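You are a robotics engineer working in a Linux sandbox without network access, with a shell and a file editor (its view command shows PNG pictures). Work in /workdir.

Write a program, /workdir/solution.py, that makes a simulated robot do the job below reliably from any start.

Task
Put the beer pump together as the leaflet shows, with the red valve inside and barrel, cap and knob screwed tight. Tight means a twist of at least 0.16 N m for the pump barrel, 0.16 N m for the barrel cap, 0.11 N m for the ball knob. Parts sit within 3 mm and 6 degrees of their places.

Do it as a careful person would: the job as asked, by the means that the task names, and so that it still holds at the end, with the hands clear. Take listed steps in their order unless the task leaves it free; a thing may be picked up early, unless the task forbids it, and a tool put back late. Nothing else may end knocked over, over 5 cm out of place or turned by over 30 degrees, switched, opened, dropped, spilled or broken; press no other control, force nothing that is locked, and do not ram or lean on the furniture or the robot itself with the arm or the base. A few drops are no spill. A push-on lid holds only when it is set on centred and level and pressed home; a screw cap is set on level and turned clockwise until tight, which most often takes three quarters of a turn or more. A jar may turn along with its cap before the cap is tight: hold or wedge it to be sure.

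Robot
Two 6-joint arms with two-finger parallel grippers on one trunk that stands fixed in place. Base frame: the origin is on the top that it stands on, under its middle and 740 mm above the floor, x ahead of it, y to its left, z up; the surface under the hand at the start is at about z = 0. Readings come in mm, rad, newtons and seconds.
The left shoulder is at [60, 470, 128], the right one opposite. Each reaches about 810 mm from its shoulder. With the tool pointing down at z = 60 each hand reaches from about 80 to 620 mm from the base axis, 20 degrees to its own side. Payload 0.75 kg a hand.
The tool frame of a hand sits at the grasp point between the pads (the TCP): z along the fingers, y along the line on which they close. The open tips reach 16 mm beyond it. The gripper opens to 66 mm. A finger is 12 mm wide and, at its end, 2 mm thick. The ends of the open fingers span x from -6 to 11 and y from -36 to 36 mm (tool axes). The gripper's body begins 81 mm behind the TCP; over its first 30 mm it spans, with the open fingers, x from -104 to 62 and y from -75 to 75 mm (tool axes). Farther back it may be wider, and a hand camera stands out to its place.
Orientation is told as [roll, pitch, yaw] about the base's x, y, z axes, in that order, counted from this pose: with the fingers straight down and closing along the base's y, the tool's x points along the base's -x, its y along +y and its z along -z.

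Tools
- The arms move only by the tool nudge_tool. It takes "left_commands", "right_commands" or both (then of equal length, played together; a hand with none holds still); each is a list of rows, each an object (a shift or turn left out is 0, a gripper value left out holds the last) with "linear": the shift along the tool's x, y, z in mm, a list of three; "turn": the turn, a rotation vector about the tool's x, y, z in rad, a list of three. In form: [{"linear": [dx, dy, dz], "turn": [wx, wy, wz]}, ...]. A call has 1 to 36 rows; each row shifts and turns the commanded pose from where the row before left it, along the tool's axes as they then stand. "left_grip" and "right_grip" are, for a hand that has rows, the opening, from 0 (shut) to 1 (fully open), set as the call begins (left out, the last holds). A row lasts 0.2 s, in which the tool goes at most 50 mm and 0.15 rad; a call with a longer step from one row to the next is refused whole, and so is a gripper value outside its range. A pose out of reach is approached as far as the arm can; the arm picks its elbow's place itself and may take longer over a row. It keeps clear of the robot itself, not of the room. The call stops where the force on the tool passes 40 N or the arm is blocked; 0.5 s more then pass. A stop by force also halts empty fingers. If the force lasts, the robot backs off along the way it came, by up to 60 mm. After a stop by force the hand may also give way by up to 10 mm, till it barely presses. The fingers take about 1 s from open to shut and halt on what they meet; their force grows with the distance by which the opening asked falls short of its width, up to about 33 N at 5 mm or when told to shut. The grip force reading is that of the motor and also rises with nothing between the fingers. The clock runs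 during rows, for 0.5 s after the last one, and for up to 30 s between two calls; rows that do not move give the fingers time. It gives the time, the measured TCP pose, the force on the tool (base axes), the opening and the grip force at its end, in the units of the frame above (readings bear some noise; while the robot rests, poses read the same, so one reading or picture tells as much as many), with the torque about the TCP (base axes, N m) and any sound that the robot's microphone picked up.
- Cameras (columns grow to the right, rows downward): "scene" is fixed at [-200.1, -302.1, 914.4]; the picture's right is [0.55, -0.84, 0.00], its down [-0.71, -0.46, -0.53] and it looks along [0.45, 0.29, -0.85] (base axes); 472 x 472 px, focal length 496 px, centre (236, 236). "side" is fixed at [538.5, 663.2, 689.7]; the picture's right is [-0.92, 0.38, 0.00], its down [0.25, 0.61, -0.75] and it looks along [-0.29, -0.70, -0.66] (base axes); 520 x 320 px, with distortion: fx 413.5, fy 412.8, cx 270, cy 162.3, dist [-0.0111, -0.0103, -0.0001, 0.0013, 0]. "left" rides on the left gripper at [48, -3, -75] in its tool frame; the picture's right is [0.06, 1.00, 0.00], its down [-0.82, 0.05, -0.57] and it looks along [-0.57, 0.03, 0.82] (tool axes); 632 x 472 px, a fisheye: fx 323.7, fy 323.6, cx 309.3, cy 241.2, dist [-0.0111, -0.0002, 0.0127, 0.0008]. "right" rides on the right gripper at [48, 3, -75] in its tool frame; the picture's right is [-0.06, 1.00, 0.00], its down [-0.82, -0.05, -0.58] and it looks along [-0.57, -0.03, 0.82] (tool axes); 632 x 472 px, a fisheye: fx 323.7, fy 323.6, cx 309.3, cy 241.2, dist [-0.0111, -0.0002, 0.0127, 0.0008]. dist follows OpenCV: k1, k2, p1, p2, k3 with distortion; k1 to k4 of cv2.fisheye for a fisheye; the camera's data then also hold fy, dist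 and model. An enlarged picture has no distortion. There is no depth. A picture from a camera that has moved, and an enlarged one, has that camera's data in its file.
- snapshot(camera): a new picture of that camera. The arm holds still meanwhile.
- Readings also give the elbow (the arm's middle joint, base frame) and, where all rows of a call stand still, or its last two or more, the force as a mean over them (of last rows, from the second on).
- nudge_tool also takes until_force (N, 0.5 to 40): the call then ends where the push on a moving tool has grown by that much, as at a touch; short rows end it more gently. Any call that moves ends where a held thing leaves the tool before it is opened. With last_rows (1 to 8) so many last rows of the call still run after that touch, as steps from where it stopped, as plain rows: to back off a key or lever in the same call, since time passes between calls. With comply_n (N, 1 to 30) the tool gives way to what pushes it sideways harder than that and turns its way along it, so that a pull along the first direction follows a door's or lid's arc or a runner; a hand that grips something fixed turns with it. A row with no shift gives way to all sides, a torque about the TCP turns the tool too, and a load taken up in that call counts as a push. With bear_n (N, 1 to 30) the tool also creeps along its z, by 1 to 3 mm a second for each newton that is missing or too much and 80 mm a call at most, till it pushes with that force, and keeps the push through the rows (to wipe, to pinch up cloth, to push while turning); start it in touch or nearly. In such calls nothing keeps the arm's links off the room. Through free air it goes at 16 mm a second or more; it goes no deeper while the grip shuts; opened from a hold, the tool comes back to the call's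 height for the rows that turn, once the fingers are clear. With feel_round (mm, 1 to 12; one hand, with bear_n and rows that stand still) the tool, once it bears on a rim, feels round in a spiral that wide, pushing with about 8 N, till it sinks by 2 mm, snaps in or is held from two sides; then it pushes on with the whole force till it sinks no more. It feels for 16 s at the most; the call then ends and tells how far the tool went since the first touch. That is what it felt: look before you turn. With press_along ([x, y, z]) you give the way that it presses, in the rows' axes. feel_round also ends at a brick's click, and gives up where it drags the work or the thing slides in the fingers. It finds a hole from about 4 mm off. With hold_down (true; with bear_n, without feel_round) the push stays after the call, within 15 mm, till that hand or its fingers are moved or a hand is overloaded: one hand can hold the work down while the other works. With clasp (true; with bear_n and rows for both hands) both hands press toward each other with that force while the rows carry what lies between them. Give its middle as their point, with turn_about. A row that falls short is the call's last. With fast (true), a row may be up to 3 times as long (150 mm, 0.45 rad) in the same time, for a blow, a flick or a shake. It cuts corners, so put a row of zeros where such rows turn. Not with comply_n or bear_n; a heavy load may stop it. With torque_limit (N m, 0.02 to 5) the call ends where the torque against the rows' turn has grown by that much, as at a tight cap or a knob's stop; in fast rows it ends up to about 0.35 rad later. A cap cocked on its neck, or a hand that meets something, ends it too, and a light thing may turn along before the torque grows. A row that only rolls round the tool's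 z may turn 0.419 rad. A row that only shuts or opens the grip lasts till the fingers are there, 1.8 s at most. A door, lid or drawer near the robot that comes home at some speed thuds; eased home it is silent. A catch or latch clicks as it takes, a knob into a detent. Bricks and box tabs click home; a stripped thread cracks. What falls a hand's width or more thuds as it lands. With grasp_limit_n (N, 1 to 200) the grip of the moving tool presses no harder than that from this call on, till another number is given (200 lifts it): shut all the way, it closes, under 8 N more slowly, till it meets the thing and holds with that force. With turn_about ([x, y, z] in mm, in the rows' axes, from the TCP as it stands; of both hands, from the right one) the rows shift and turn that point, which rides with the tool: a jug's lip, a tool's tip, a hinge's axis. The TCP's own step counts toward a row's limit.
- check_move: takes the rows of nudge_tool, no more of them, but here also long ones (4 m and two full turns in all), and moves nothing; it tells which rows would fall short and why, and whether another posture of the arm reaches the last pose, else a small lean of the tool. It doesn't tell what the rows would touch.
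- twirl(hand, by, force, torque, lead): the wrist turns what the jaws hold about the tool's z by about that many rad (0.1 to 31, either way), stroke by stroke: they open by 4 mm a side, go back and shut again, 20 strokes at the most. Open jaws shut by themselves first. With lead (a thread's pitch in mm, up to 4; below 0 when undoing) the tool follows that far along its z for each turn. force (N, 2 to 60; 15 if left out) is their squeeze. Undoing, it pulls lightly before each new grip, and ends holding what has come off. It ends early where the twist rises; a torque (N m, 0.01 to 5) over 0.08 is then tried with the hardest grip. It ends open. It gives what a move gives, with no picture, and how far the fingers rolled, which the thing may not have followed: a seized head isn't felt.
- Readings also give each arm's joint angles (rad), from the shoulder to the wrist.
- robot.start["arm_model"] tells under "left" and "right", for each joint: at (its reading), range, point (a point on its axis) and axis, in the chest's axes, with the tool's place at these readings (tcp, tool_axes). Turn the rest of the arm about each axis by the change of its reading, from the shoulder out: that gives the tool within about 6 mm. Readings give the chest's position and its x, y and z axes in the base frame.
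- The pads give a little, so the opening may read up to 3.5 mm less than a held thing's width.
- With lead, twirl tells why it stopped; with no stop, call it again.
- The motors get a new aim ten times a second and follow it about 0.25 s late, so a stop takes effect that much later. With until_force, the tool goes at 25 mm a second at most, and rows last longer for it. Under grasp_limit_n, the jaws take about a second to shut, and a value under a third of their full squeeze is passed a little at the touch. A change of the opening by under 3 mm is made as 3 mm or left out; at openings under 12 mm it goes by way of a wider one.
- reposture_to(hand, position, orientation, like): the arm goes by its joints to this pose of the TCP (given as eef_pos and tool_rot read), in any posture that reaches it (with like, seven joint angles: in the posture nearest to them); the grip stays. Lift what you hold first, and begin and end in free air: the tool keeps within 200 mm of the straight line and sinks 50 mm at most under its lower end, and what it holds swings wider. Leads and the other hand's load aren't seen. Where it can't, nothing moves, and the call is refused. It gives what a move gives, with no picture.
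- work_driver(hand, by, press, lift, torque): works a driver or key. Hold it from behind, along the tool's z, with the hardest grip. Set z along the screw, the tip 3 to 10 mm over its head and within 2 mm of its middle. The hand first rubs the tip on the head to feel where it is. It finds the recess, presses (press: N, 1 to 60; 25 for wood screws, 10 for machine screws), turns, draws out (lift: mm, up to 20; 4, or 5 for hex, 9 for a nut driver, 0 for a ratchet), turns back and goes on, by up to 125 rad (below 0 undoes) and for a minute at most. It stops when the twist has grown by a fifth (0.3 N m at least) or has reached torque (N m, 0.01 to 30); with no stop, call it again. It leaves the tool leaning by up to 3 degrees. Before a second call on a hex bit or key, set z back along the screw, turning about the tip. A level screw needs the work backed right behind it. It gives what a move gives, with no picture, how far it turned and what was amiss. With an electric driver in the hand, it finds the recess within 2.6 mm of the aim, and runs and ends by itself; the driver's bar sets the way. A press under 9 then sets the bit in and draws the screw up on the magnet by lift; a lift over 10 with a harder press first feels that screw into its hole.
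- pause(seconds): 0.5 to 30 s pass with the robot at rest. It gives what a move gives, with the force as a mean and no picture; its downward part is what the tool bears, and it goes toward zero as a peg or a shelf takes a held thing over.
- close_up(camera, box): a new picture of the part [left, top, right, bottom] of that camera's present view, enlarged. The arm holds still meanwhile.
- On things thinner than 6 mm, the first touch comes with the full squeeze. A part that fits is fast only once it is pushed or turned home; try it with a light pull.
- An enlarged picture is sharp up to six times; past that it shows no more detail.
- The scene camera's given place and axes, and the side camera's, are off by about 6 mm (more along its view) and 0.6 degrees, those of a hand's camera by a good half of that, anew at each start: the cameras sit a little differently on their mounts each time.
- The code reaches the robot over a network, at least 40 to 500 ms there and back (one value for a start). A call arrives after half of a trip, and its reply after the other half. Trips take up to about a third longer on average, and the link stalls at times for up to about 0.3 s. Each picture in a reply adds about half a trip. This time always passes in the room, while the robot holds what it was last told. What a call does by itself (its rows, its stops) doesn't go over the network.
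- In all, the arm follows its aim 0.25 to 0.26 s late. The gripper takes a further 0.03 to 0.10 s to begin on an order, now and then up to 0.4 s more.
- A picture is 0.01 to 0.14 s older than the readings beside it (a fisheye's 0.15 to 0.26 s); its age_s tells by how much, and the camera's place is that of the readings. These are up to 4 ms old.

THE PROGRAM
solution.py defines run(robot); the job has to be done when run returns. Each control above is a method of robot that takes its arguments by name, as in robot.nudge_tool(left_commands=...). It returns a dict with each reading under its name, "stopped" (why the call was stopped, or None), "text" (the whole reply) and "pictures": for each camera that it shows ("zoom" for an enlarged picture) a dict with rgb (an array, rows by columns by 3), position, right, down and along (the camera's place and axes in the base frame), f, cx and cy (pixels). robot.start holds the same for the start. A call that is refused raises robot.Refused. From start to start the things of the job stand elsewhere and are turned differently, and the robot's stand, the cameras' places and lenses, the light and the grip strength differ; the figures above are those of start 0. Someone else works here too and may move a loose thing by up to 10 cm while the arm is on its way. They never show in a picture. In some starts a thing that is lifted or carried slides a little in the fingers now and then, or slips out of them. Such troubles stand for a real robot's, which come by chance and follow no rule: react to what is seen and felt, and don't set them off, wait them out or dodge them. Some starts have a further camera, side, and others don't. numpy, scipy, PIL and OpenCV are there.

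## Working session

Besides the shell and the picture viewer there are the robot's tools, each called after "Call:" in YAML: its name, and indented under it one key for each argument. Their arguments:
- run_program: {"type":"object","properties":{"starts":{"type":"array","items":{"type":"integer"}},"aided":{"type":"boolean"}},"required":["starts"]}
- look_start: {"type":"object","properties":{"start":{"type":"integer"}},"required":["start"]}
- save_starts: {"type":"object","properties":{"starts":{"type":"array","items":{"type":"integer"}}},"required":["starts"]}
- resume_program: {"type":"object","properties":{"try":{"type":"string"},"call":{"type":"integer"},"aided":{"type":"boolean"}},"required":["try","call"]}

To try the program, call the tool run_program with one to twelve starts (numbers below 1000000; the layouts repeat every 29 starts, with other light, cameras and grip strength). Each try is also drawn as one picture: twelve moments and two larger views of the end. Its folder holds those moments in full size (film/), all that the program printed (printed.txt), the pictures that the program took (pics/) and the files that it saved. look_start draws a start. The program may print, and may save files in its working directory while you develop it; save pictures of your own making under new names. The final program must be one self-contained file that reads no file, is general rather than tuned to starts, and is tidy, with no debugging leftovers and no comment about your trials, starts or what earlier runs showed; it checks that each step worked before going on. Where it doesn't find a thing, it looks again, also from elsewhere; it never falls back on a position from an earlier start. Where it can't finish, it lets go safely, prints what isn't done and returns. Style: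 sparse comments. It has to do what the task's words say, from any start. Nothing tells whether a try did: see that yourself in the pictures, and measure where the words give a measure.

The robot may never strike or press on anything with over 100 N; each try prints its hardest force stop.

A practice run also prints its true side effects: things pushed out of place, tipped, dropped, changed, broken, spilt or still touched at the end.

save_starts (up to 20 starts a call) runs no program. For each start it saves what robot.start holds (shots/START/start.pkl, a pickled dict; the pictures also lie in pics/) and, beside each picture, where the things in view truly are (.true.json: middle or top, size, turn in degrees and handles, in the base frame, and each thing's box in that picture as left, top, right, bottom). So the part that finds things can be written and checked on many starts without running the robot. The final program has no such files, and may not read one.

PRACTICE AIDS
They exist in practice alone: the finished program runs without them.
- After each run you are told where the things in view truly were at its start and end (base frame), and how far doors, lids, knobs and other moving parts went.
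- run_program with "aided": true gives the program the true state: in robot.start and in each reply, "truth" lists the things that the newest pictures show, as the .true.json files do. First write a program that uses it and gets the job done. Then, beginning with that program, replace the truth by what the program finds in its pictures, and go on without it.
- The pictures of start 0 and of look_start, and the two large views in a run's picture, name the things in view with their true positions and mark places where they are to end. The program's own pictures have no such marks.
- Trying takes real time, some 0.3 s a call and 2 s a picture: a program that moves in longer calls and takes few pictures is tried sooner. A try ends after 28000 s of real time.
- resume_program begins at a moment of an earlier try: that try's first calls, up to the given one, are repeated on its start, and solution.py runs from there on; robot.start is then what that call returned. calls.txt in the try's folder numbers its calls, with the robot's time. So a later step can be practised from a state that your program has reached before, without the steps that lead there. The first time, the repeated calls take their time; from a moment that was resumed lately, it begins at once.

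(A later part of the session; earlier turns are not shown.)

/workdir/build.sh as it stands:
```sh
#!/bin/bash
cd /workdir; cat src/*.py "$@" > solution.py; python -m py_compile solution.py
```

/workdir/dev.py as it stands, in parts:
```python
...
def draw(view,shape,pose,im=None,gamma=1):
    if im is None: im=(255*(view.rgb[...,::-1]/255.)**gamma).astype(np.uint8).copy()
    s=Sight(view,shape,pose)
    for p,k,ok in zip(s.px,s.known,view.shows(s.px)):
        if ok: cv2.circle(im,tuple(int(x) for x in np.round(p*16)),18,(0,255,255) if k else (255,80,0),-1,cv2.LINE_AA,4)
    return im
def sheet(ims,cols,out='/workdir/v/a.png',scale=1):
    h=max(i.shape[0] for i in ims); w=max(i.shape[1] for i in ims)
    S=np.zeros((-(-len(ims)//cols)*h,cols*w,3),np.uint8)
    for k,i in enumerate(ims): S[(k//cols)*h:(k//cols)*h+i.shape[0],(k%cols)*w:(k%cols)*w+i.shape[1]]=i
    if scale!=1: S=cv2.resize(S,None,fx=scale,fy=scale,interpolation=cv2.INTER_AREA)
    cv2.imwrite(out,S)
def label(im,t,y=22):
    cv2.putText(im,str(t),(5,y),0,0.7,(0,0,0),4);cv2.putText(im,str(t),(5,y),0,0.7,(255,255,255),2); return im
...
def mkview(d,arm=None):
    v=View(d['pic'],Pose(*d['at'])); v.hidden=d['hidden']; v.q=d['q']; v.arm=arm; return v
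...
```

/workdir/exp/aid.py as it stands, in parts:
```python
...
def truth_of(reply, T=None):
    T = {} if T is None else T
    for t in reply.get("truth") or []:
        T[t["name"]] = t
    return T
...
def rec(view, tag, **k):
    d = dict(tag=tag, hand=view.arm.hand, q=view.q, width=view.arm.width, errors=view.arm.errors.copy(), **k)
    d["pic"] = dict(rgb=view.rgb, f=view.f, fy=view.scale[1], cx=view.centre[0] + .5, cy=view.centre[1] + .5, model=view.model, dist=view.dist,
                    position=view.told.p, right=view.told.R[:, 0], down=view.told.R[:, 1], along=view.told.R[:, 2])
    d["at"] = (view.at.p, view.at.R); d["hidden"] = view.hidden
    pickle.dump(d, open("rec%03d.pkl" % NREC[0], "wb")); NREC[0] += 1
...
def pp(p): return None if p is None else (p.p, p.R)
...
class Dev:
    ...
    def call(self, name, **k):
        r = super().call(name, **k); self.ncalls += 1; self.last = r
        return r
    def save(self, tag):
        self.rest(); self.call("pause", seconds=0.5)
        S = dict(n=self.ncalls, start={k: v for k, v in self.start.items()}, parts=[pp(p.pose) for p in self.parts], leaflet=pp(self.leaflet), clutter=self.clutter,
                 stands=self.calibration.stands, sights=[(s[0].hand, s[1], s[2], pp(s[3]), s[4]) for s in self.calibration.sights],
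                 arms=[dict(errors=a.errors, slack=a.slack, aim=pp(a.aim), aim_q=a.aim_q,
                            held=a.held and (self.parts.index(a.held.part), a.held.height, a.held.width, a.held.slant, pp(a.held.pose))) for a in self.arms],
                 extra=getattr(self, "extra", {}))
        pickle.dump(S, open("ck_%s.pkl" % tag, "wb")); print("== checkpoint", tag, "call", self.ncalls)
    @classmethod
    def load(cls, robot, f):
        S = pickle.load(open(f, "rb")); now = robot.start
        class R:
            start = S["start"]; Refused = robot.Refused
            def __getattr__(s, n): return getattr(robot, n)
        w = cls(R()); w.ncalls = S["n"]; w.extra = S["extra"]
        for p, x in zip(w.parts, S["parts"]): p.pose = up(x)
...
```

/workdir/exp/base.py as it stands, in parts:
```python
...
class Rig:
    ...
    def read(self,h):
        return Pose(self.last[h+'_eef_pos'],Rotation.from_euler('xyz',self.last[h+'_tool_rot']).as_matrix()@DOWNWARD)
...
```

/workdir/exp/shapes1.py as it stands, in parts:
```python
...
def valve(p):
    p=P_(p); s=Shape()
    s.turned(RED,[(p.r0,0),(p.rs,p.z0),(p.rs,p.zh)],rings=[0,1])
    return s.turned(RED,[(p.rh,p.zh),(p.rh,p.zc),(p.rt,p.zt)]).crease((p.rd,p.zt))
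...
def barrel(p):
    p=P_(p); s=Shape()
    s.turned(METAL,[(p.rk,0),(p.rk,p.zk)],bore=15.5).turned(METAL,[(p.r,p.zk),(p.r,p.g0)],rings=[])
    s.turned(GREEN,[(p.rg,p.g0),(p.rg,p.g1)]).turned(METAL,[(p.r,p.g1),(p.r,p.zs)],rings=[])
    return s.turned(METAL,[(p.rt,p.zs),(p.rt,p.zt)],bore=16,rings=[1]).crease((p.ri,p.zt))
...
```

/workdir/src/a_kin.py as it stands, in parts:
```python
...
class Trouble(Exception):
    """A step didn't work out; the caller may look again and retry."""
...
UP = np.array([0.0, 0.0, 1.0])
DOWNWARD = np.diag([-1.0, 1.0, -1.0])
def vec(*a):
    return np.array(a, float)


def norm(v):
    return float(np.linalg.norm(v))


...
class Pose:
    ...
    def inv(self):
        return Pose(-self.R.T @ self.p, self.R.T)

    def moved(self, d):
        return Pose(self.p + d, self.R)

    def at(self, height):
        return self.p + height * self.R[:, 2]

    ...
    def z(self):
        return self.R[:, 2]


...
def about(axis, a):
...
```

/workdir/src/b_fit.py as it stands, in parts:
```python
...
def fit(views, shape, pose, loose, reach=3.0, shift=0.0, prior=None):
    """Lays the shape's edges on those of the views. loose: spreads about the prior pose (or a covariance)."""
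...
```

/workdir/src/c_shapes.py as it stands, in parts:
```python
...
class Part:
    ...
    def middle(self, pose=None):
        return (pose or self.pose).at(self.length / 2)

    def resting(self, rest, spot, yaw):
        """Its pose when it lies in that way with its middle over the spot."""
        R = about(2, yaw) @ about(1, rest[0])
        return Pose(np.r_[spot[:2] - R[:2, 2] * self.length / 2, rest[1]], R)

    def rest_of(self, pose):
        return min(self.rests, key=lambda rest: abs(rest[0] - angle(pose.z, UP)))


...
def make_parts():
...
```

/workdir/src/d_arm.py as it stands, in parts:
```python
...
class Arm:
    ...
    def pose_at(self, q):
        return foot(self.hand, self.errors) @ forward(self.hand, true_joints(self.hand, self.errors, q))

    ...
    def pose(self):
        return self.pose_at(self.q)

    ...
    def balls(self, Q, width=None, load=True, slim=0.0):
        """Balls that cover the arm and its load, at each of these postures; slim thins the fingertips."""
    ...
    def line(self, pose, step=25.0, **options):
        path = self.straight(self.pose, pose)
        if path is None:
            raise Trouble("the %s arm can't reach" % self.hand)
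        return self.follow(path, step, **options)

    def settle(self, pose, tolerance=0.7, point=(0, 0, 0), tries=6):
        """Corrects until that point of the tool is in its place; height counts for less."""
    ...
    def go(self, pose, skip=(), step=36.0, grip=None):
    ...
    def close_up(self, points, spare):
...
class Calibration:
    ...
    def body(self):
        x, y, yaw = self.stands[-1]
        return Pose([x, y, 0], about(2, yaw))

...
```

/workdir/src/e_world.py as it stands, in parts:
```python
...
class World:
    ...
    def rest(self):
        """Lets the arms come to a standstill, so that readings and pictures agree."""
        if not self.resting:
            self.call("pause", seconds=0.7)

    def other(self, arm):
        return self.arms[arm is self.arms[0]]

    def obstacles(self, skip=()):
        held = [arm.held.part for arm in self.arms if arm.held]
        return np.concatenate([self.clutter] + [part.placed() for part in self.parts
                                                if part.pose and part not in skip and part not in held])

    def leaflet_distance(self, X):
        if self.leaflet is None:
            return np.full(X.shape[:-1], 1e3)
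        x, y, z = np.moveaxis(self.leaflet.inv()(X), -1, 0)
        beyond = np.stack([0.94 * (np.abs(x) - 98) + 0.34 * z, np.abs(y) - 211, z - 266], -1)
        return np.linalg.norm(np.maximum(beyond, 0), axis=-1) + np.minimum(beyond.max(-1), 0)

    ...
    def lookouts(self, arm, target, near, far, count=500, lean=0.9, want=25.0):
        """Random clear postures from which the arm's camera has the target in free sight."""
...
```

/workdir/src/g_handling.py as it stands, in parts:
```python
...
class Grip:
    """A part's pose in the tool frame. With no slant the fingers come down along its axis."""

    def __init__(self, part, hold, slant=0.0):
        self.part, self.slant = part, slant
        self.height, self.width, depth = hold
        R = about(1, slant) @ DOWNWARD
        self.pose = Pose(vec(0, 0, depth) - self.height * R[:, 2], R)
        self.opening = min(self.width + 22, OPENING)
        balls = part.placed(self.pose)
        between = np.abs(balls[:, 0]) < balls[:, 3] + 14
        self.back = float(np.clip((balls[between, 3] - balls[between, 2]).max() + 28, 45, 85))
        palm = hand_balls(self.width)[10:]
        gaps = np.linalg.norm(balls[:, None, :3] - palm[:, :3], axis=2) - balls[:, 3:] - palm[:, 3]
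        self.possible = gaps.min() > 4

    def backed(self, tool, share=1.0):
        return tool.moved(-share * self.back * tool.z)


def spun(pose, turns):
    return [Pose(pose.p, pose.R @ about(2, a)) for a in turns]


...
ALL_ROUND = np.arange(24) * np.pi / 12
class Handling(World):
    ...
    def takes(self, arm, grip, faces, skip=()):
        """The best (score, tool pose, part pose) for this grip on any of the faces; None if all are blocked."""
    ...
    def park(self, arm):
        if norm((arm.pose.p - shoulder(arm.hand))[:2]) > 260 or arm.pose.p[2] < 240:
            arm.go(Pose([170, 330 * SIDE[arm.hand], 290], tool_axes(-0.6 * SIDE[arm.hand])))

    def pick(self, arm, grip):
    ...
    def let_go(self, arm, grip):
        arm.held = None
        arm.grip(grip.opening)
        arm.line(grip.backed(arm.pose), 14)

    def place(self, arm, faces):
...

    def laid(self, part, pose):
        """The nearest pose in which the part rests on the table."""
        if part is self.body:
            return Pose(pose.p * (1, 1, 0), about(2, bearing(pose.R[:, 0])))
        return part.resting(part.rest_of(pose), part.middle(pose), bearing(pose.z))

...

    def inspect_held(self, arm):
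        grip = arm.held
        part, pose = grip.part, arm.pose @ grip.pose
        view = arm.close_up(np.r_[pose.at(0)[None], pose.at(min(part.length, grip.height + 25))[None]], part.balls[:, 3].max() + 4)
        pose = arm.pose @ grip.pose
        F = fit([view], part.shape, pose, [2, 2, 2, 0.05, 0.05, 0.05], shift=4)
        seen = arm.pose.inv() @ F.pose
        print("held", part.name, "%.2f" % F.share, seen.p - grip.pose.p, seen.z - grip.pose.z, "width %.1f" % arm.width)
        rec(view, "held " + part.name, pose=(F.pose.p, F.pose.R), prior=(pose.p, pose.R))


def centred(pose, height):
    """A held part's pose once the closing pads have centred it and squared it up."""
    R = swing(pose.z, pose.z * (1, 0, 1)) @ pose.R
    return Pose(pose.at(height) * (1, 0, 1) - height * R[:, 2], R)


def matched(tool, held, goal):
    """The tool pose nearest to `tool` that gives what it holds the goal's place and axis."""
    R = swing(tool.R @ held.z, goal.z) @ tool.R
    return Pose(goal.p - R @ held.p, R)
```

```bash
cd /workdir && python - <<'E'
s=open('exp/aid.py').read()
s=s.replace('''        r = super().call(name, **k); self.ncalls += 1; self.last = r
        return r''','''        self.ncalls += 1
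        r = super().call(name, **k); self.last = r
        h = [a for a in self.arms if a.hand + "_commands" in k or k.get("hand") == a.hand or k.get("camera") == a.hand]
        self.active = h or getattr(self, "active", [])
        with open("trace.txt", "a") as f:
            o = {x: (len(y) if x.endswith("commands") else (round(y, 3) if isinstance(y, float) else y)) for x, y in k.items()}
            t = "%d %s %s t=%s" % (self.ncalls, name, " ".join("%s=%s" % (x.replace("_commands", ""), y) for x, y in o.items()), r.get("clock"))
            if "clock" in r:
                for a in self.active:
                    t += " | %s p %s z %s F %s T %s w %.1f" % (a.hand[0], np.round(a.pose.p, 1), np.round(a.pose.z[:2] * 57.3, 1), np.round(a.force, 1), vec(*r[a.hand + "_wrist_torque"]), a.width)
                if r["stopped"]: t += " STOP " + str(r["stopped"])
            f.write(t + "\\n")
        with open("texts.txt", "a") as f: f.write("#%d %s\\n%s\\n" % (self.ncalls, name, r["text"]))
        return r''')
open('exp/aid.py','w').write(s)
E
cat > show.py <<'E'
exec(open('/workdir/dev.py').read())
run=sys.argv[1]; pat=sys.argv[2] if len(sys.argv)>2 else ''; scale=float(sys.argv[3]) if len(sys.argv)>3 else .6
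P={p.name:p for p in make_parts()}; ims=[]
for i,d in enumerate(load(run)):
    if not any(x in d['tag'] or x==str(i) for x in pat.split(',')): continue
    v=mkview(d); im=(255*(v.rgb[...,::-1]/255.)**.7).astype(np.uint8).copy()
    for n,p in P.items():
        if n in d['tag'] and 'pose' in d: draw(v,p.shape,Pose(*d['pose']),im)
    c,_=cv2.findContours(v.hidden,cv2.RETR_LIST,cv2.CHAIN_APPROX_NONE); cv2.drawContours(im,c,-1,(255,0,255),1)
    ims.append(label(im,'%d %s'%(i,d['tag'])))
sheet(ims,min(4,len(ims)),scale=scale)
E
python show.py 012_start0; cat runs/012_start0/calls.txt | sed -n 54,92p | tr '\n' ';'
```

```text
54 135.6 s pause;55 138.7 s nudge_tool;56 140.1 s pause;57 140.2 s close_up;58 141.7 s nudge_tool;59 143.1 s nudge_tool;60 144.4 s pause;61 145.2 s nudge_tool;62 146.5 s pause;63 147.3 s nudge_tool;64 148.6 s pause;65 150.3 s nudge_tool;66 151.7 s pause;67 153.6 s nudge_tool;68 155.8 s nudge_tool;69 157.0 s pause;70 157.2 s close_up;71 158.8 s nudge_tool;72 160.1 s pause;73 160.9 s nudge_tool;74 162.2 s pause;75 163.1 s nudge_tool;76 164.3 s pause;77 165.2 s nudge_tool;78 166.4 s pause;79 167.3 s nudge_tool;80 168.6 s pause;81 169.4 s nudge_tool;82 170.7 s pause;83 171.9 s nudge_tool;84 173.2 s pause;85 175.2 s nudge_tool;86 176.9 s nudge_tool;87 178.2 s pause;88 178.3 s close_up;89 179.8 s pause;90 185.3 s nudge_tool;91 186.6 s pause;92 186.7 s close_up;
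```

View /workdir/v/a.png

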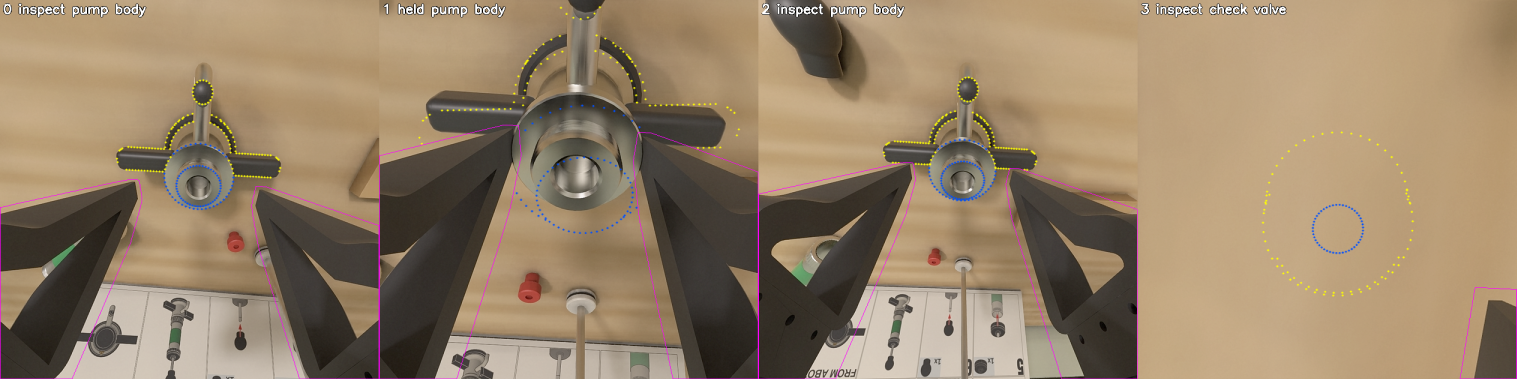

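```bash
cd /workdir && python - <<'E'
s=open('src/g_handling.py').read()
i=s.index('    def inspect_held(self, arm):'); j=s.index('def centred(')
s=s[:i]+'''    def inspect_held(self, arm):
        """Measures how the load sits in the fingers now."""
        grip = arm.held
        part, pose = grip.part, arm.pose @ grip.pose
        ends = [pose.at(0) - 8 * UP, pose.at(min(part.length, grip.height + 25))]
        view = arm.close_up(ends, part.balls[:, 3].max() + 4)
        tool, view.at = arm.pose, arm.mount
        down = -tool.R[2] * (1, 0, 1)
        loose = [3, 0.5, 3, 0.02, 0.08, 0.02]
        tries = [fit([view], part.shape, grip.pose.moved(d * down), loose, shift=3) for d in (0, 4, 8, 13)]
        F = max(tries, key=lambda F: F.share)
        print("held", part.name, ["%.2f" % F.share for F in tries], F.pose.p - grip.pose.p, F.pose.z - grip.pose.z, "width %.1f" % arm.width)
        rec(view, "held " + part.name, pose=(F.pose.p, F.pose.R), prior=(grip.pose.p, grip.pose.R))
        if F.share > 0.45 and norm(F.pose.p - grip.pose.p) > 1.5:
            grip.pose = F.pose


'''+s[j:]
open('src/g_handling.py','w').write(s)
E
cat > exp/w.py <<'E'
class W(Dev, Handling):
    def inspect(self, arm, part, spare=12):
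        try: return super().inspect(arm, part, spare)
        except Trouble:
            t = truth_of(self.call("snapshot", camera=arm.hand)).get(part.name) or truth_of(self.call("snapshot", camera="scene"))[part.name]
            print("aided refind", t["centre"], t["tilt"])
            part.pose = part.pose.moved((vec(*t["centre"]) - part.middle()) * (1, 1, 0))
E
cat > exp/e6.py <<'E'
def run(robot):
    w = W.load(robot, "/workdir/runs/012_start0/ck_cal.pkl"); L, R = w.arms
    w.pick(L, Grip(w.body, w.body.holds[0]))
    w.inspect_held(L)
    w.place(L, [Pose([230, 140, 0], w.body.pose.R)])
    w.inspect(L, w.body); w.save("body")
    w.pick(L, Grip(w.valve, w.valve.holds[0])); w.inspect_held(L); w.save("valve")
    seat = w.body.pose @ Pose([0, 0, 71])
    take = w.takes(L, L.held, spun(seat.moved(20 * UP), ALL_ROUND), (w.body,))
    L.go(take[1]); w.inspect_held(L)
    tool = matched(take[1], L.held.pose, seat)
    L.settle(tool.moved(17 * UP), 0.5)
    w.inspect(L, w.body); w.save("over")
E
./build.sh exp/aid.py exp/w.py exp/e6.py
```

```text
(no output)
```

Call:
resume_program:
  try: "012_start0"
  call: 54
  aided: true

```text
start 0: the program crashed; ended at 192 s after 41 calls; force stops 0; side effects: none; picture: runs/013_start0/film.png
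truly, at the start (base frame, mm): check valve middle [416.0, 99.0, 12.0], turned 15.0 degrees; pump plunger middle [447.0, 149.0, 88.0], turned 139.0 degrees; pump barrel middle [433.0, -95.0, 21.0], turned -46.0 degrees; barrel cap middle [92.0, -149.0, 12.0], turned -48.0 degrees; ball knob middle [155.0, 29.0, 17.0], turned -99.0 degrees; beer pump body middle [293.0, 50.0, 42.0], turned -90.0 degrees; drying block middle [315.0, 295.0, 9.0], turned -90.0 degrees; leaflet middle [634.0, 70.0, 133.0], turned -94.0 degrees
truly, at the end (base frame, mm): check valve middle [356.0, 99.0, 12.0], turned 8.0 degrees; pump plunger middle [447.0, 149.0, 88.0], turned 139.0 degrees; pump barrel middle [433.0, -95.0, 21.0], turned -46.0 degrees; barrel cap middle [92.0, -149.0, 12.0], turned -48.0 degrees; ball knob middle [155.0, 29.0, 17.0], turned -99.0 degrees; beer pump body middle [215.0, 139.0, 42.0], turned -90.0 degrees; leaflet middle [634.0, 70.0, 133.0], turned -94.0 degrees; drying block middle [315.0, 295.0, 9.0], turned -90.0 degrees
inspect pump body 0.95 [0.23 0.2  0.18]
pick pump body width 47.2 off [0.3  0.06 0.87] [0.39 0.07 0.88]
held pump body ['0.91', '0.92', '0.92', '0.92'] [ 0.31 -0.51 13.01] [ 0.01  0.   -0.  ] width 47.9
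held pump body ['0.91', '0.91', '0.91', '0.90'] [-1.19 -0.15 -0.09] [0.02 0.   0.  ] width 47.9
place pump body [1.57 0.18 1.41] [-0.07  0.21  3.14]
inspect pump body 0.95 [-0.98  0.04  0.12]
== checkpoint body call 83
inspect check valve 0.84 [-1.58  3.54 -0.02]
pick check valve width 0.0 off [-0.06  0.45  0.41] [ 0.04 -0.06  1.99]
Traceback (most recent call last):
  File "solution.py", line 1274, in run
    w.pick(L, Grip(w.valve, w.valve.holds[0])); w.inspect_held(L); w.save("valve")
    ~~~~~~^^^^^^^^^^^^^^^^^^^^^^^^^^^^^^^^^^^^
  File "solution.py", line 1091, in pick
    raise Trouble("the fingers missed the %s" % part.name)
<run_path>.Trouble: the fingers missed the check valve
```

```bash
cd /workdir && cat runs/013_start0/trace.txt | cut -c1-190; sed -n '/^#66/,/^#68/p' runs/013_start0/texts.txt
```

```text
55 nudge_tool left=12 left_grip=1.0 t=138.7 | l p [308.   53.2 119.1] z [0.2 0. ] F [-2.7  4.9 -0.8] T [ 0.05  0.04 -0.05] w 66.1
56 pause seconds=0.7 t=140.0 | l p [308.1  52.7 119.1] z [ 0.2 -0.1] F [-2.5  4.9 -0.6] T [ 0.04  0.02 -0.08] w 66.1
57 close_up camera=left box=[87, 0, 505, 436] t=None
58 nudge_tool left=2 t=141.6 | l p [308.5  51.7 100.2] z [0.2 0. ] F [-0.2  0.1  2.2] T [ 0.03  0.02 -0.05] w 66.1
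59 nudge_tool left=4 t=143.1 | l p [309.   50.9  73.9] z [0.1 0.1] F [ 0.5 -0.9  1. ] T [0.03 0.04 0.06] w 66.1
60 pause seconds=0.7 t=144.3 | l p [309.1  51.1  73.6] z [0.1 0.1] F [-0.1 -0.3  1.6] T [0.03 0.03 0.07] w 66.1
61 nudge_tool left=1 t=145.2 | l p [310.5  52.1  71.7] z [-0.2 -0.2] F [ 0.6 -0.4  1.7] T [0.06 0.02 0.02] w 66.1
62 pause seconds=0.7 t=146.4 | l p [310.5  52.3  71.4] z [-0.2 -0.1] F [ 0.2 -1.4  1.3] T [ 0.09 -0.01  0.02] w 66.1
63 nudge_tool left=1 t=147.3 | l p [310.5  52.3  70.5] z [-0.2 -0.2] F [ 0.6 -0.9  1.6] T [ 0.06  0.07 -0.07] w 66.1
64 pause seconds=0.7 t=148.6 | l p [310.3  52.4  70.3] z [-0.2 -0.1] F [ 0.7 -0.6  1.2] T [ 0.05  0.09 -0.02] w 66.1
65 nudge_tool left=1 t=149.4 | l p [309.1  52.   69.1] z [0.2 0.1] F [ 2.4 -2.4  0.6] T [-0.06  0.03 -0.05] w 66.1
66 pause seconds=0.7 t=150.7 | l p [308.9  52.1  69.1] z [0.2 0.1] F [ 1.9 -2.4  0.1] T [-0.04  0.01 -0.06] w 66.1
67 nudge_tool left=1 left_grip=0.0 t=152.4 | l p [308.9  52.1  69.1] z [0.2 0.1] F [ 1.3 -1.6  0.1] T [-0.15  0.08  0.01] w 47.2
68 pause seconds=0.7 t=153.7 | l p [308.8  52.1  69.1] z [0.3 0.2] F [ 1.4 -1.3 -0.2] T [-0.17  0.01 -0.03] w 47.2
69 nudge_tool left=4 t=155.7 | l p [307.5  55.7  84.1] z [-0.3  1.4] F [ 0.1  0.4 -8.1] T [-0.04  0.   -0.04] w 47.9
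70 pause seconds=0.7 t=157.0 | l p [307.6  55.5  84.5] z [-0.3  1.4] F [ 0.   0.5 -8. ] T [-0.06 -0.02 -0.02] w 47.9
71 close_up camera=left box=[144, 66, 442, 416] t=None
72 nudge_tool left=5 t=160.1 | l p [230.4 140.  101.9] z [-0.4  1. ] F [ 2.3 -5.7 -7.3] T [ 0.04 -0.02 -0.05] w 47.9
73 pause seconds=0.7 t=161.4 | l p [230.  140.5 101.9] z [-0.4  1. ] F [ 3.2 -4.8 -6.8] T [ 0.04 -0.04 -0.07] w 47.9
74 close_up camera=left box=[158, 65, 426, 355] t=None
75 nudge_tool left=3 t=164.1 | l p [230.  140.8  87. ] z [0.2 0.2] F [ 0.5 -0.2 -4.4] T [ 0.04  0.07 -0.04] w 47.9
76 pause seconds=0.7 t=165.4 | l p [230.  141.   86.7] z [0.2 0.2] F [-0.2 -0.2 -4.2] T [0.04 0.   0.01] w 47.9
77 nudge_tool left=3 t=166.6 | l p [231.3 141.   83.6] z [ 0.3 -0.2] F [ 0.  -0.2  2.4] T [0.37 0.06 0.02] w 47.9
78 pause seconds=0.7 t=167.9 | l p [231.4 141.   83.5] z [ 0.3 -0.2] F [-0.1  0.2  3.1] T [0.4  0.05 0.  ] w 47.9
79 nudge_tool left=1 left_grip=1.0 t=169.5 | l p [231.3 141.4  83.7] z [ 0.2 -0. ] F [ 0.2 -0.1 -0. ] T [-0.11  0.03 -0.01] w 65.9
80 nudge_tool left=5 t=171.1 | l p [231.7 140.5 135.2] z [ 0.2 -0.4] F [-0.2 -0.9 -2.4] T [-0.04 -0.05 -0.04] w 65.9
81 pause seconds=0.7 t=172.4 | l p [231.8 140.4 135.6] z [ 0.2 -0.4] F [ 0.4 -0.3 -2.5] T [-0.03 -0.03  0.03] w 65.9
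82 close_up camera=left box=[106, 0, 490, 352] t=None
83 pause seconds=0.5 t=174.0 | l p [231.8 140.2 136. ] z [ 0.3 -0.5] F [ 0.1 -0.5 -2.1] T [-0.03 -0.07 -0.03] w 65.9
84 nudge_tool left=19 left_grip=0.652 t=178.6 | l p [416.1  98.3  78.7] z [ 0.5 -0.5] F [-1.3 -1.2  1.6] T [ 0.08 -0.01  0.05] w 42.8
85 pause seconds=0.7 t=179.9 | l p [416.4  98.4  78.1] z [ 0.5 -0.5] F [-0.4  0.4  1.2] T [ 0.06 -0.02  0.04] w 42.8
86 close_up camera=left box=[241, 95, 354, 209] t=None
87 nudge_tool left=2 t=181.3 | l p [415.  101.5  57.8] z [ 0.6 -0.2] F [ 0.  -0.4  1.6] T [0.01 0.05 0.  ] w 42.8
88 nudge_tool left=4 t=182.8 | l p [414.3 101.5  33.7] z [-0.1 -0. ] F [ 0.8 -0.9  1.7] T [ 0.02  0.01 -0.05] w 42.8
89 pause seconds=0.7 t=184.1 | l p [414.2 101.9  32.6] z [-0.1 -0.2] F [ 0.5 -1.2  1.2] T [ 0.08  0.02 -0.02] w 42.8
90 nudge_tool left=1 t=185.1 | l p [414.6 103.   28.8] z [-0.   0.2] F [-0.5 -0.1  2. ] T [ 0.06 -0.01  0.03] w 42.8
91 pause seconds=0.7 t=186.4 | l p [414.9 102.5  28.6] z [0.1 0.1] F [ 0.4 -0.7  1.4] T [0.09 0.01 0.06] w 42.8
92 nudge_tool left=1 left_grip=0.0 t=187.8 | l p [414.4 102.5  27.2] z [-0.   0.1] F [ 1.  -1.4  1.1] T [0.04 0.01 0.02] w 0.0
93 pause seconds=0.7 t=189.1 | l p [414.4 102.6  27. ] z [-0.1  0.1] F [-0.3  0.2  1.1] T [ 0.05 -0.07  0.03] w 0.0
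94 nudge_tool left=1 left_grip=0.652 t=190.5 | l p [414.7 103.   26.8] z [-0.   0.2] F [0.2 0.  1. ] T [ 0.   -0.05  0.01] w 43.0
95 nudge_tool left=5 t=192.1 | l p [414.4 103.7  67.6] z [-0.4  0.6] F [ 0.2 -0.1 -2.7] T [-0.04 -0.02 -0.03] w 43.0
#66 pause
clock: 150.7
left_eef_pos: [306.6, 45.1, 70.1]
left_tool_rot: [-0.017, -0.019, -0.007]
left_ft_force: [1.5, -1.7, -0.4]
left_mean force: [1.94, -2.39, 0.11]
left_wrist_torque: [-0.04, 0.01, -0.06]
left_grip_width: 66.1
left_gripper_force: 0.0
left_joint angles: [1.049, 0.517, 0.0, 1.358, -0.009, 1.243, 1.042]
left_elbow: [159.9, 297.0, 359.0]
right_eef_pos: [167.6, -334.4, 288.2]
right_tool_rot: [-0.007, 0.024, 0.551]
right_ft_force: [0.1, 1.7, 1.1]
right_mean force: [0.3, 1.19, 0.59]
right_wrist_torque: [0.01, -0.01, -0.05]
right_grip_width: 66.1
right_gripper_force: 0.1
right_joint angles: [0.897, -0.571, 0.0, 1.888, 0.002, 1.852, 0.346]
right_elbow: [-10.0, -558.1, 413.0]
chest position: [-0.1, 0.0, 128.2]
chest axes: [[1.0, 0.0, 0.0], [0.0, 1.0, 0.0], [0.0, 0.0, 1.0]]
#67 nudge_tool
clock: 152.4
left_eef_pos: [306.6, 45.1, 70.1]
left_tool_rot: [-0.017, -0.019, -0.007]
left_ft_force: [1.8, -1.2, -0.8]
left_mean force: [1.34, -1.61, 0.06]
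left_wrist_torque: [-0.15, 0.08, 0.01]
left_grip_width: 47.2
left_gripper_force: 33.2
left_joint angles: [1.049, 0.517, 0.0, 1.358, -0.009, 1.243, 1.042]
left_elbow: [159.9, 297.0, 359.0]
right_eef_pos: [167.5, -334.5, 288.2]
right_tool_rot: [-0.007, 0.026, 0.551]
right_ft_force: [-0.5, 0.3, 1.0]
right_mean force: [0.52, 0.94, 0.62]
right_wrist_torque: [0.01, 0.0, 0.04]
right_grip_width: 66.1
right_gripper_force: 0.0
right_joint angles: [0.897, -0.571, 0.0, 1.888, 0.002, 1.852, 0.346]
right_elbow: [-10.0, -558.1, 413.0]
left joints allow a turn about the tool's z of: [4.014, -1.92]
chest position: [-0.1, 0.0, 128.2]
chest axes: [[1.0, 0.0, 0.0], [0.0, 1.0, 0.0], [0.0, 0.0, 1.0]]
#68 pause
```

```bash
cd /workdir && cat >> exp/w.py <<'E'
    def pick(self, arm, grip):
        for k in range(3):
            try: return super().pick(arm, grip)
            except Trouble as e: print("TROUBLE", e)
        raise Trouble("pick")
E
cat > exp/e6.py <<'E'
def run(robot):
    w = W.load(robot, "/workdir/runs/013_start0/ck_body.pkl"); L, R = w.arms
    w.pick(L, Grip(w.valve, w.valve.holds[0])); w.inspect_held(L); w.save("valve")
    seat = w.body.pose @ Pose([0, 0, 71])
    take = w.takes(L, L.held, spun(seat.moved(20 * UP), ALL_ROUND), (w.body,))
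    L.go(take[1]); w.inspect_held(L)
    w.inspect(L, w.body)
    seat = w.body.pose @ Pose([0, 0, 71])
    tool = matched(take[1], L.held.pose, seat)
    L.settle(tool.moved(16 * UP), 0.5)
    w.save("over")
    Q = w.lookouts(R, seat.at(15), 110, 160, 3000, lean=1.5, want=15)
    q = max(Q, key=lambda q: (R.pose_at(q) @ R.mount).p[2] * -1)
    R.go(q); rec(R.close_up(seat.at(18), 30), "side check valve", pose=pp(L.pose @ L.held.pose))
    for dz in (10, 5, 0, -5):
        L.line(tool.moved(dz * UP), 3); w.rest()
        print(dz, (L.pose @ L.held.pose).p - seat.p, L.force)
    rec(R.close_up(seat.at(18), 30), "side check valve", pose=pp(L.pose @ L.held.pose))
    w.let_go(L, L.held)
    rec(R.close_up(seat.at(18), 30), "side check valve", pose=pp(seat))
    w.valve.pose = seat
    w.save("valve_in")
E
./build.sh exp/aid.py exp/w.py exp/e6.py
```

```text
(no output)
```

Call:
resume_program:
  try: "013_start0"
  call: 83
  aided: true

```text
start 0: the program crashed; ended at 193 s after 14 calls; force stops 0; side effects: none; picture: runs/014_start0/film.png
truly, at the start (base frame, mm): check valve middle [416.0, 99.0, 12.0], turned 15.0 degrees; pump plunger middle [447.0, 149.0, 88.0], turned 139.0 degrees; pump barrel middle [433.0, -95.0, 21.0], turned -46.0 degrees; barrel cap middle [92.0, -149.0, 12.0], turned -48.0 degrees; ball knob middle [155.0, 29.0, 17.0], turned -99.0 degrees; beer pump body middle [293.0, 50.0, 42.0], turned -90.0 degrees; drying block middle [315.0, 295.0, 9.0], turned -90.0 degrees; leaflet middle [634.0, 70.0, 133.0], turned -94.0 degrees
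truly, at the end (base frame, mm): check valve middle [356.0, 99.0, 12.0], turned 8.0 degrees; pump plunger middle [447.0, 149.0, 88.0], turned 139.0 degrees; pump barrel middle [433.0, -95.0, 21.0], turned -46.0 degrees; barrel cap middle [92.0, -149.0, 12.0], turned -48.0 degrees; ball knob middle [155.0, 29.0, 17.0], turned -99.0 degrees; beer pump body middle [215.0, 139.0, 42.0], turned -89.0 degrees; leaflet middle [634.0, 70.0, 133.0], turned -94.0 degrees; drying block middle [315.0, 295.0, 9.0], turned -90.0 degrees
inspect check valve 0.87 [-1.71  3.43 -0.07]
pick check valve width 0.0 off [0.43 0.06 0.58] [0.63 0.36 0.29]
TROUBLE the fingers missed the check valve
TROUBLE no grip on the check valve is free
TROUBLE no grip on the check valve is free
Traceback (most recent call last):
  File "solution.py", line 1275, in run
    w.pick(L, Grip(w.valve, w.valve.holds[0])); w.inspect_held(L); w.save("valve")
    ~~~~~~^^^^^^^^^^^^^^^^^^^^^^^^^^^^^^^^^^^^
  File "solution.py", line 1272, in pick
    raise Trouble("pick")
<run_path>.Trouble: pick
```

```bash
cd /workdir && python show.py 014_start0 valve
```

```text
(no output)
```

View /workdir/v/a.png

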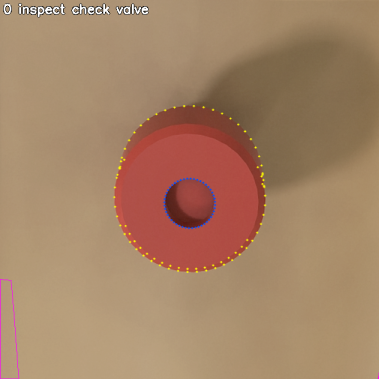

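```bash
cd /workdir && python - <<'E'
s=open('exp/e6.py').read()
s=s.replace('''"/workdir/runs/013_start0/ck_body.pkl"); L, R = w.arms
''','''"/workdir/runs/013_start0/ck_body.pkl"); L, R = w.arms
    try: Handling.pick(w, L, Grip(w.valve, w.valve.holds[0]))
    except Trouble as e: w.valve.pose = Pose([355, 102, 0])
''')
open('exp/e6.py','w').write(s)
E
./build.sh exp/aid.py exp/w.py exp/e6.py
```

```text
(no output)
```

Call:
resume_program:
  try: "013_start0"
  call: 83
  aided: true

```text
start 0: the program ran to its end; ended at 239 s after 50 calls; force stops 0; side effects: none; picture: runs/015_start0/film.png
truly, at the start (base frame, mm): check valve middle [416.0, 99.0, 12.0], turned 15.0 degrees; pump plunger middle [447.0, 149.0, 88.0], turned 139.0 degrees; pump barrel middle [433.0, -95.0, 21.0], turned -46.0 degrees; barrel cap middle [92.0, -149.0, 12.0], turned -48.0 degrees; ball knob middle [155.0, 29.0, 17.0], turned -99.0 degrees; beer pump body middle [293.0, 50.0, 42.0], turned -90.0 degrees; drying block middle [315.0, 295.0, 9.0], turned -90.0 degrees; leaflet middle [634.0, 70.0, 133.0], turned -94.0 degrees
truly, at the end (base frame, mm): check valve middle [231.0, 139.0, 83.0], turned 18.0 degrees; pump plunger middle [447.0, 149.0, 88.0], turned 139.0 degrees; pump barrel middle [433.0, -95.0, 21.0], turned -46.0 degrees; barrel cap middle [92.0, -149.0, 12.0], turned -48.0 degrees; ball knob middle [155.0, 29.0, 17.0], turned -99.0 degrees; beer pump body middle [215.0, 139.0, 42.0], turned -89.0 degrees; drying block middle [315.0, 295.0, 9.0], turned -90.0 degrees; leaflet middle [634.0, 70.0, 133.0], turned -94.0 degrees
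inspect check valve 0.85 [-1.67  3.48 -0.14]
pick check valve width 0.0 off [0.09 0.04 0.67] [ 0.19 -0.37  1.47]
inspect check valve 0.81 [-0.84 -0.41  0.32]
pick check valve width 19.4 off [-0.05 -0.16 -0.08] [ 0.3  -0.78  0.7 ]
held check valve ['0.87', '0.87', '0.82', '0.83'] [ 0.74 -0.1  -0.57] [-0.01 -0.01  0.  ] width 19.4
== checkpoint valve call 109
held check valve ['0.88', '0.88', '0.85', '0.85'] [ 0.81 -0.1  -0.63] [-0.01 -0.01  0.  ] width 19.4
inspect pump body 0.79 [-1.32 -0.14 -0.02]
== checkpoint over call 116
10 [ 0.52 -0.15  9.28] [-0.02 -0.35  0.97]
5 [ 0.71 -0.11  5.18] [ 1.02 -0.08  1.69]
0 [ 0.52 -0.21  1.57] [1.11 1.01 8.61]
-5 [ 0.49 -0.5   1.55] [ 0.33  3.66 15.93]
== checkpoint valve_in call 133
```

```bash
cd /workdir && python show.py 015_start0 valve
```

```text
(no output)
```

View /workdir/v/a.png

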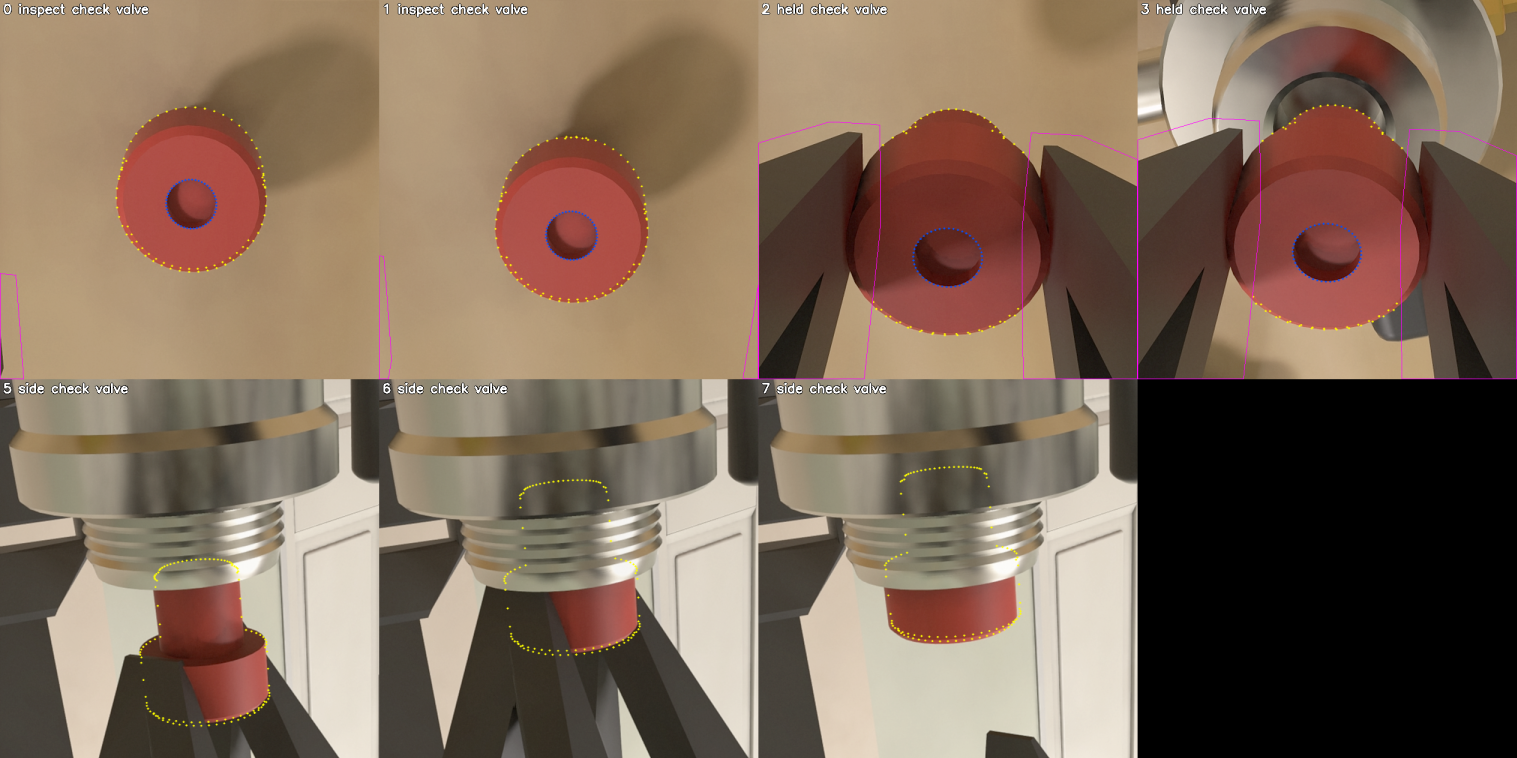

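```bash
cd /workdir && python - <<'E'
s=open('src/g_handling.py').read()
s=s.replace('''    def __init__(self, part, hold, slant=0.0):
        self.part, self.slant = part, slant
        self.height, self.width, depth = hold
        R = about(1, slant) @ DOWNWARD
        self.pose = Pose(vec(0, 0, depth) - self.height * R[:, 2], R)
''','''    def __init__(self, part, hold, slant=0.0, frame=Pose()):
        self.part, self.slant = part, slant
        self.height, self.width, depth = hold
        R = about(1, slant) @ DOWNWARD
        self.pose = Pose(vec(0, 0, depth) - self.height * R[:, 2], R) @ frame.inv()
''')
s=s.replace('''    def laid(self''','''    def free_spots(self, part):
        x, y = np.meshgrid(np.arange(120, 481, 30.0), np.arange(-330, 331, 30.0))
        X = np.c_[x.ravel(), y.ravel(), np.full(x.size, 15.0)]
        B = self.obstacles((part,))
        free = (np.linalg.norm(X[:, None, :2] - B[:, :2], axis=2) - B[:, 3]).min(1)
        free = np.minimum.reduce([free, self.leaflet_distance(X) - 30, np.linalg.norm(X, axis=1) - 80])
        return X, free

    def shift(self, part, rest, merit):
        """Sets the part down afresh in that rest, where merit(pose) is good."""
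        now, options = part.rest_of(part.pose)[0], []
        for arm in self.arms:
            for hold in part.holds:
                for slant in np.arange(-23, 24) * 0.12:
                    if max(abs(abs(slant) - now), abs(abs(slant) - rest[0])) < 1.35:
                        grip = Grip(part, hold, slant)
                        take = self.takes(arm, grip, self.faces(part, part.pose))
                        if take:
                            options.append((take[0] - 0.3 * (1 + take[1].z[2]) - 0.004 * abs(hold[0] - 0.55 * part.length), arm, grip))
        options = sorted(options, key=lambda o: -o[0])[:30]
        X, free = self.free_spots(part)
        reach = 30 + (part.length / 2 if 1 < rest[0] < 2 else part.balls[:, 3].max())
        worth = np.minimum(free - reach, 30) / 60 - np.linalg.norm(X - part.middle(), axis=1) / 1000
        spots = [(worth[i] + merit(part.resting(rest, X[i], 0)), X[i]) for i in np.nonzero(free > reach)[0]]
        best = (-5, None)
        for n, (value, spot) in enumerate(sorted(spots, key=lambda s: -s[0])[:40]):
            if value < -3 or (n >= 6 and best[1]):
                break
            faces = [face for yaw in ALL_ROUND for face in spun(part.resting(rest, spot, yaw), (0, np.pi)[:1 + (1 < rest[0] < 2)])]
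            for score, arm, grip in options:
                take = self.takes(arm, grip, faces)
                total = take and value + score + take[0] - 0.3 * (1 + take[1].z[2])
                if take and total > best[0]:
                    best = (total, (arm, grip, faces))
        if not best[1]:
            raise Trouble("no way to move the %s" % part.name)
        arm, grip, faces = best[1]
        print("shift", part.name, arm.hand, "slant %.2f" % grip.slant, grip.height, faces[0].p, "%.2f" % best[0])
        self.park(self.other(arm))
        self.pick(arm, grip)
        self.place(arm, faces)

    def laid(self''')
open('src/g_handling.py','w').write(s)
E
cat >> exp/w.py <<'E'
    def merit(self, arm, part):
        g = Grip(part, part.holds[0])
        return lambda pose: (self.takes(arm, g, self.faces(part, pose)) or [-9])[0]
    def wing_grips(self):
        return [Grip(self.body, (0, 16, 0), s, Pose([0, k * 54, 35], about(2, np.pi / 2))) for k in (1, -1) for s in np.arange(-1.3, 1.31, 0.1) if k * s * 0 == 0 and abs(s) > 0.7]
    def side(self, R, target, tag, spare=40, pose=None):
        v = R.close_up(target, spare); rec(v, tag, **({"pose": pp(pose)} if pose else {})); return v
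E
cat > exp/e7.py <<'E'
def run(robot):
    w = W.load(robot, "/workdir/runs/015_start0/ck_valve_in.pkl"); L, R = w.arms
    w.valve.pose = w.body.pose @ Pose([0, 0, 71.5])
    t0 = time.process_time()
    w.shift(w.barrel, w.barrel.rests[0], w.merit(L, w.barrel)); print("cpu", time.process_time() - t0)
    w.save("barrel_up")
    w.park(R)
    w.pick(L, Grip(w.barrel, w.barrel.holds[0])); w.inspect_held(L)
    seat = w.body.pose @ Pose([0, 0, 72])
    take = w.takes(L, L.held, spun(seat.moved(35 * UP), ALL_ROUND), (w.body, w.valve))
    L.go(take[1]); w.inspect_held(L)
    opts = [(w.takes(R, g, [w.body.pose], (w.valve,)), g) for g in w.wing_grips()]
    opts = [(t[0], g.slant, t[1], g) for t, g in opts if t and (t[1].p - w.body.pose.p)[:2] @ t[1].z[:2] < 0]
    print([(round(o[0], 2), round(o[1], 1)) for o in opts])
    _, _, tool, g = max(opts, key=lambda o: o[0])
    R.go(g.backed(tool), grip=g.opening); w.inspect(R, w.body)
    tool = w.body.pose @ g.pose.inv()
    R.line(tool.moved(-3 * tool.z), 12); R.settle(tool, 0.7); R.grip(0)
    w.save("barrel_over")
    w.side(R, seat.at(10), "side pump body", 50, w.body.pose)
E
./build.sh exp/aid.py exp/w.py exp/e7.py
```

```text
(no output)
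```

Call:
resume_program:
  try: "015_start0"
  call: 133
  aided: true

```text
start 0: the program ran to its end; ended at 327 s after 51 calls; force stops 0; side effects: kp body is still touched; kp barrel is still touched; picture: runs/016_start0/film.png
truly, at the start (base frame, mm): check valve middle [416.0, 99.0, 12.0], turned 15.0 degrees; pump plunger middle [447.0, 149.0, 88.0], turned 139.0 degrees; pump barrel middle [433.0, -95.0, 21.0], turned -46.0 degrees; barrel cap middle [92.0, -149.0, 12.0], turned -48.0 degrees; ball knob middle [155.0, 29.0, 17.0], turned -99.0 degrees; beer pump body middle [293.0, 50.0, 42.0], turned -90.0 degrees; drying block middle [315.0, 295.0, 9.0], turned -90.0 degrees; leaflet middle [634.0, 70.0, 133.0], turned -94.0 degrees
truly, at the end (base frame, mm): check valve middle [232.0, 139.0, 83.0], turned 10.0 degrees; pump plunger middle [447.0, 149.0, 88.0], turned 139.0 degrees; pump barrel middle [229.0, 138.0, 169.0], turned 175.0 degrees; barrel cap middle [92.0, -149.0, 12.0], turned -48.0 degrees; ball knob middle [155.0, 29.0, 17.0], turned -99.0 degrees; beer pump body middle [215.0, 139.0, 42.0], turned -88.0 degrees; drying block middle [315.0, 295.0, 9.0], turned -90.0 degrees; leaflet middle [634.0, 70.0, 133.0], turned -94.0 degrees
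shift pump barrel right slant 1.32 75 [360.  60.   0.] 4.79
inspect pump barrel 0.87 [0.17 2.42 0.4 ]
pick pump barrel width 35.8 off [ 0.08  0.56 -1.49] [ 0.7   0.47 -0.8 ]
held pump barrel ['0.89', '0.89', '0.29', '0.28'] [ 0.05  0.03 -1.93] [ 0.   -0.01 -0.01] width 34.9
place pump barrel [0.17 1.77 1.32] [-0.42 -2.34  0.5 ]
cpu 7.048218166
== checkpoint barrel_up call 156
inspect pump barrel 0.71 [-0.58  1.4   0.15]
pick pump barrel width 36.5 off [0.   0.21 0.47] [0.34 1.4  2.93]
held pump barrel ['0.60', '0.70', '0.68', '0.41'] [-1.86 -0.36 -1.61] [ 0.01 -0.    0.  ] width 36.5
held pump barrel ['0.80', '0.79', '0.80', '0.48'] [ 1.72 -0.33  0.86] [-0.04  0.01  0.  ] width 36.5
[(np.float64(1.38), np.float64(0.7)), (np.float64(1.22), np.float64(0.8)), (np.float64(1.2), np.float64(0.9)), (np.float64(1.28), np.float64(1.0)), (np.float64(1.31), np.float64(1.1))]
inspect pump body 0.90 [0.63 1.97 0.19]
== checkpoint barrel_over call 183
```

```bash
cd /workdir && python show.py 016_start0
```

```text
(no output)
```

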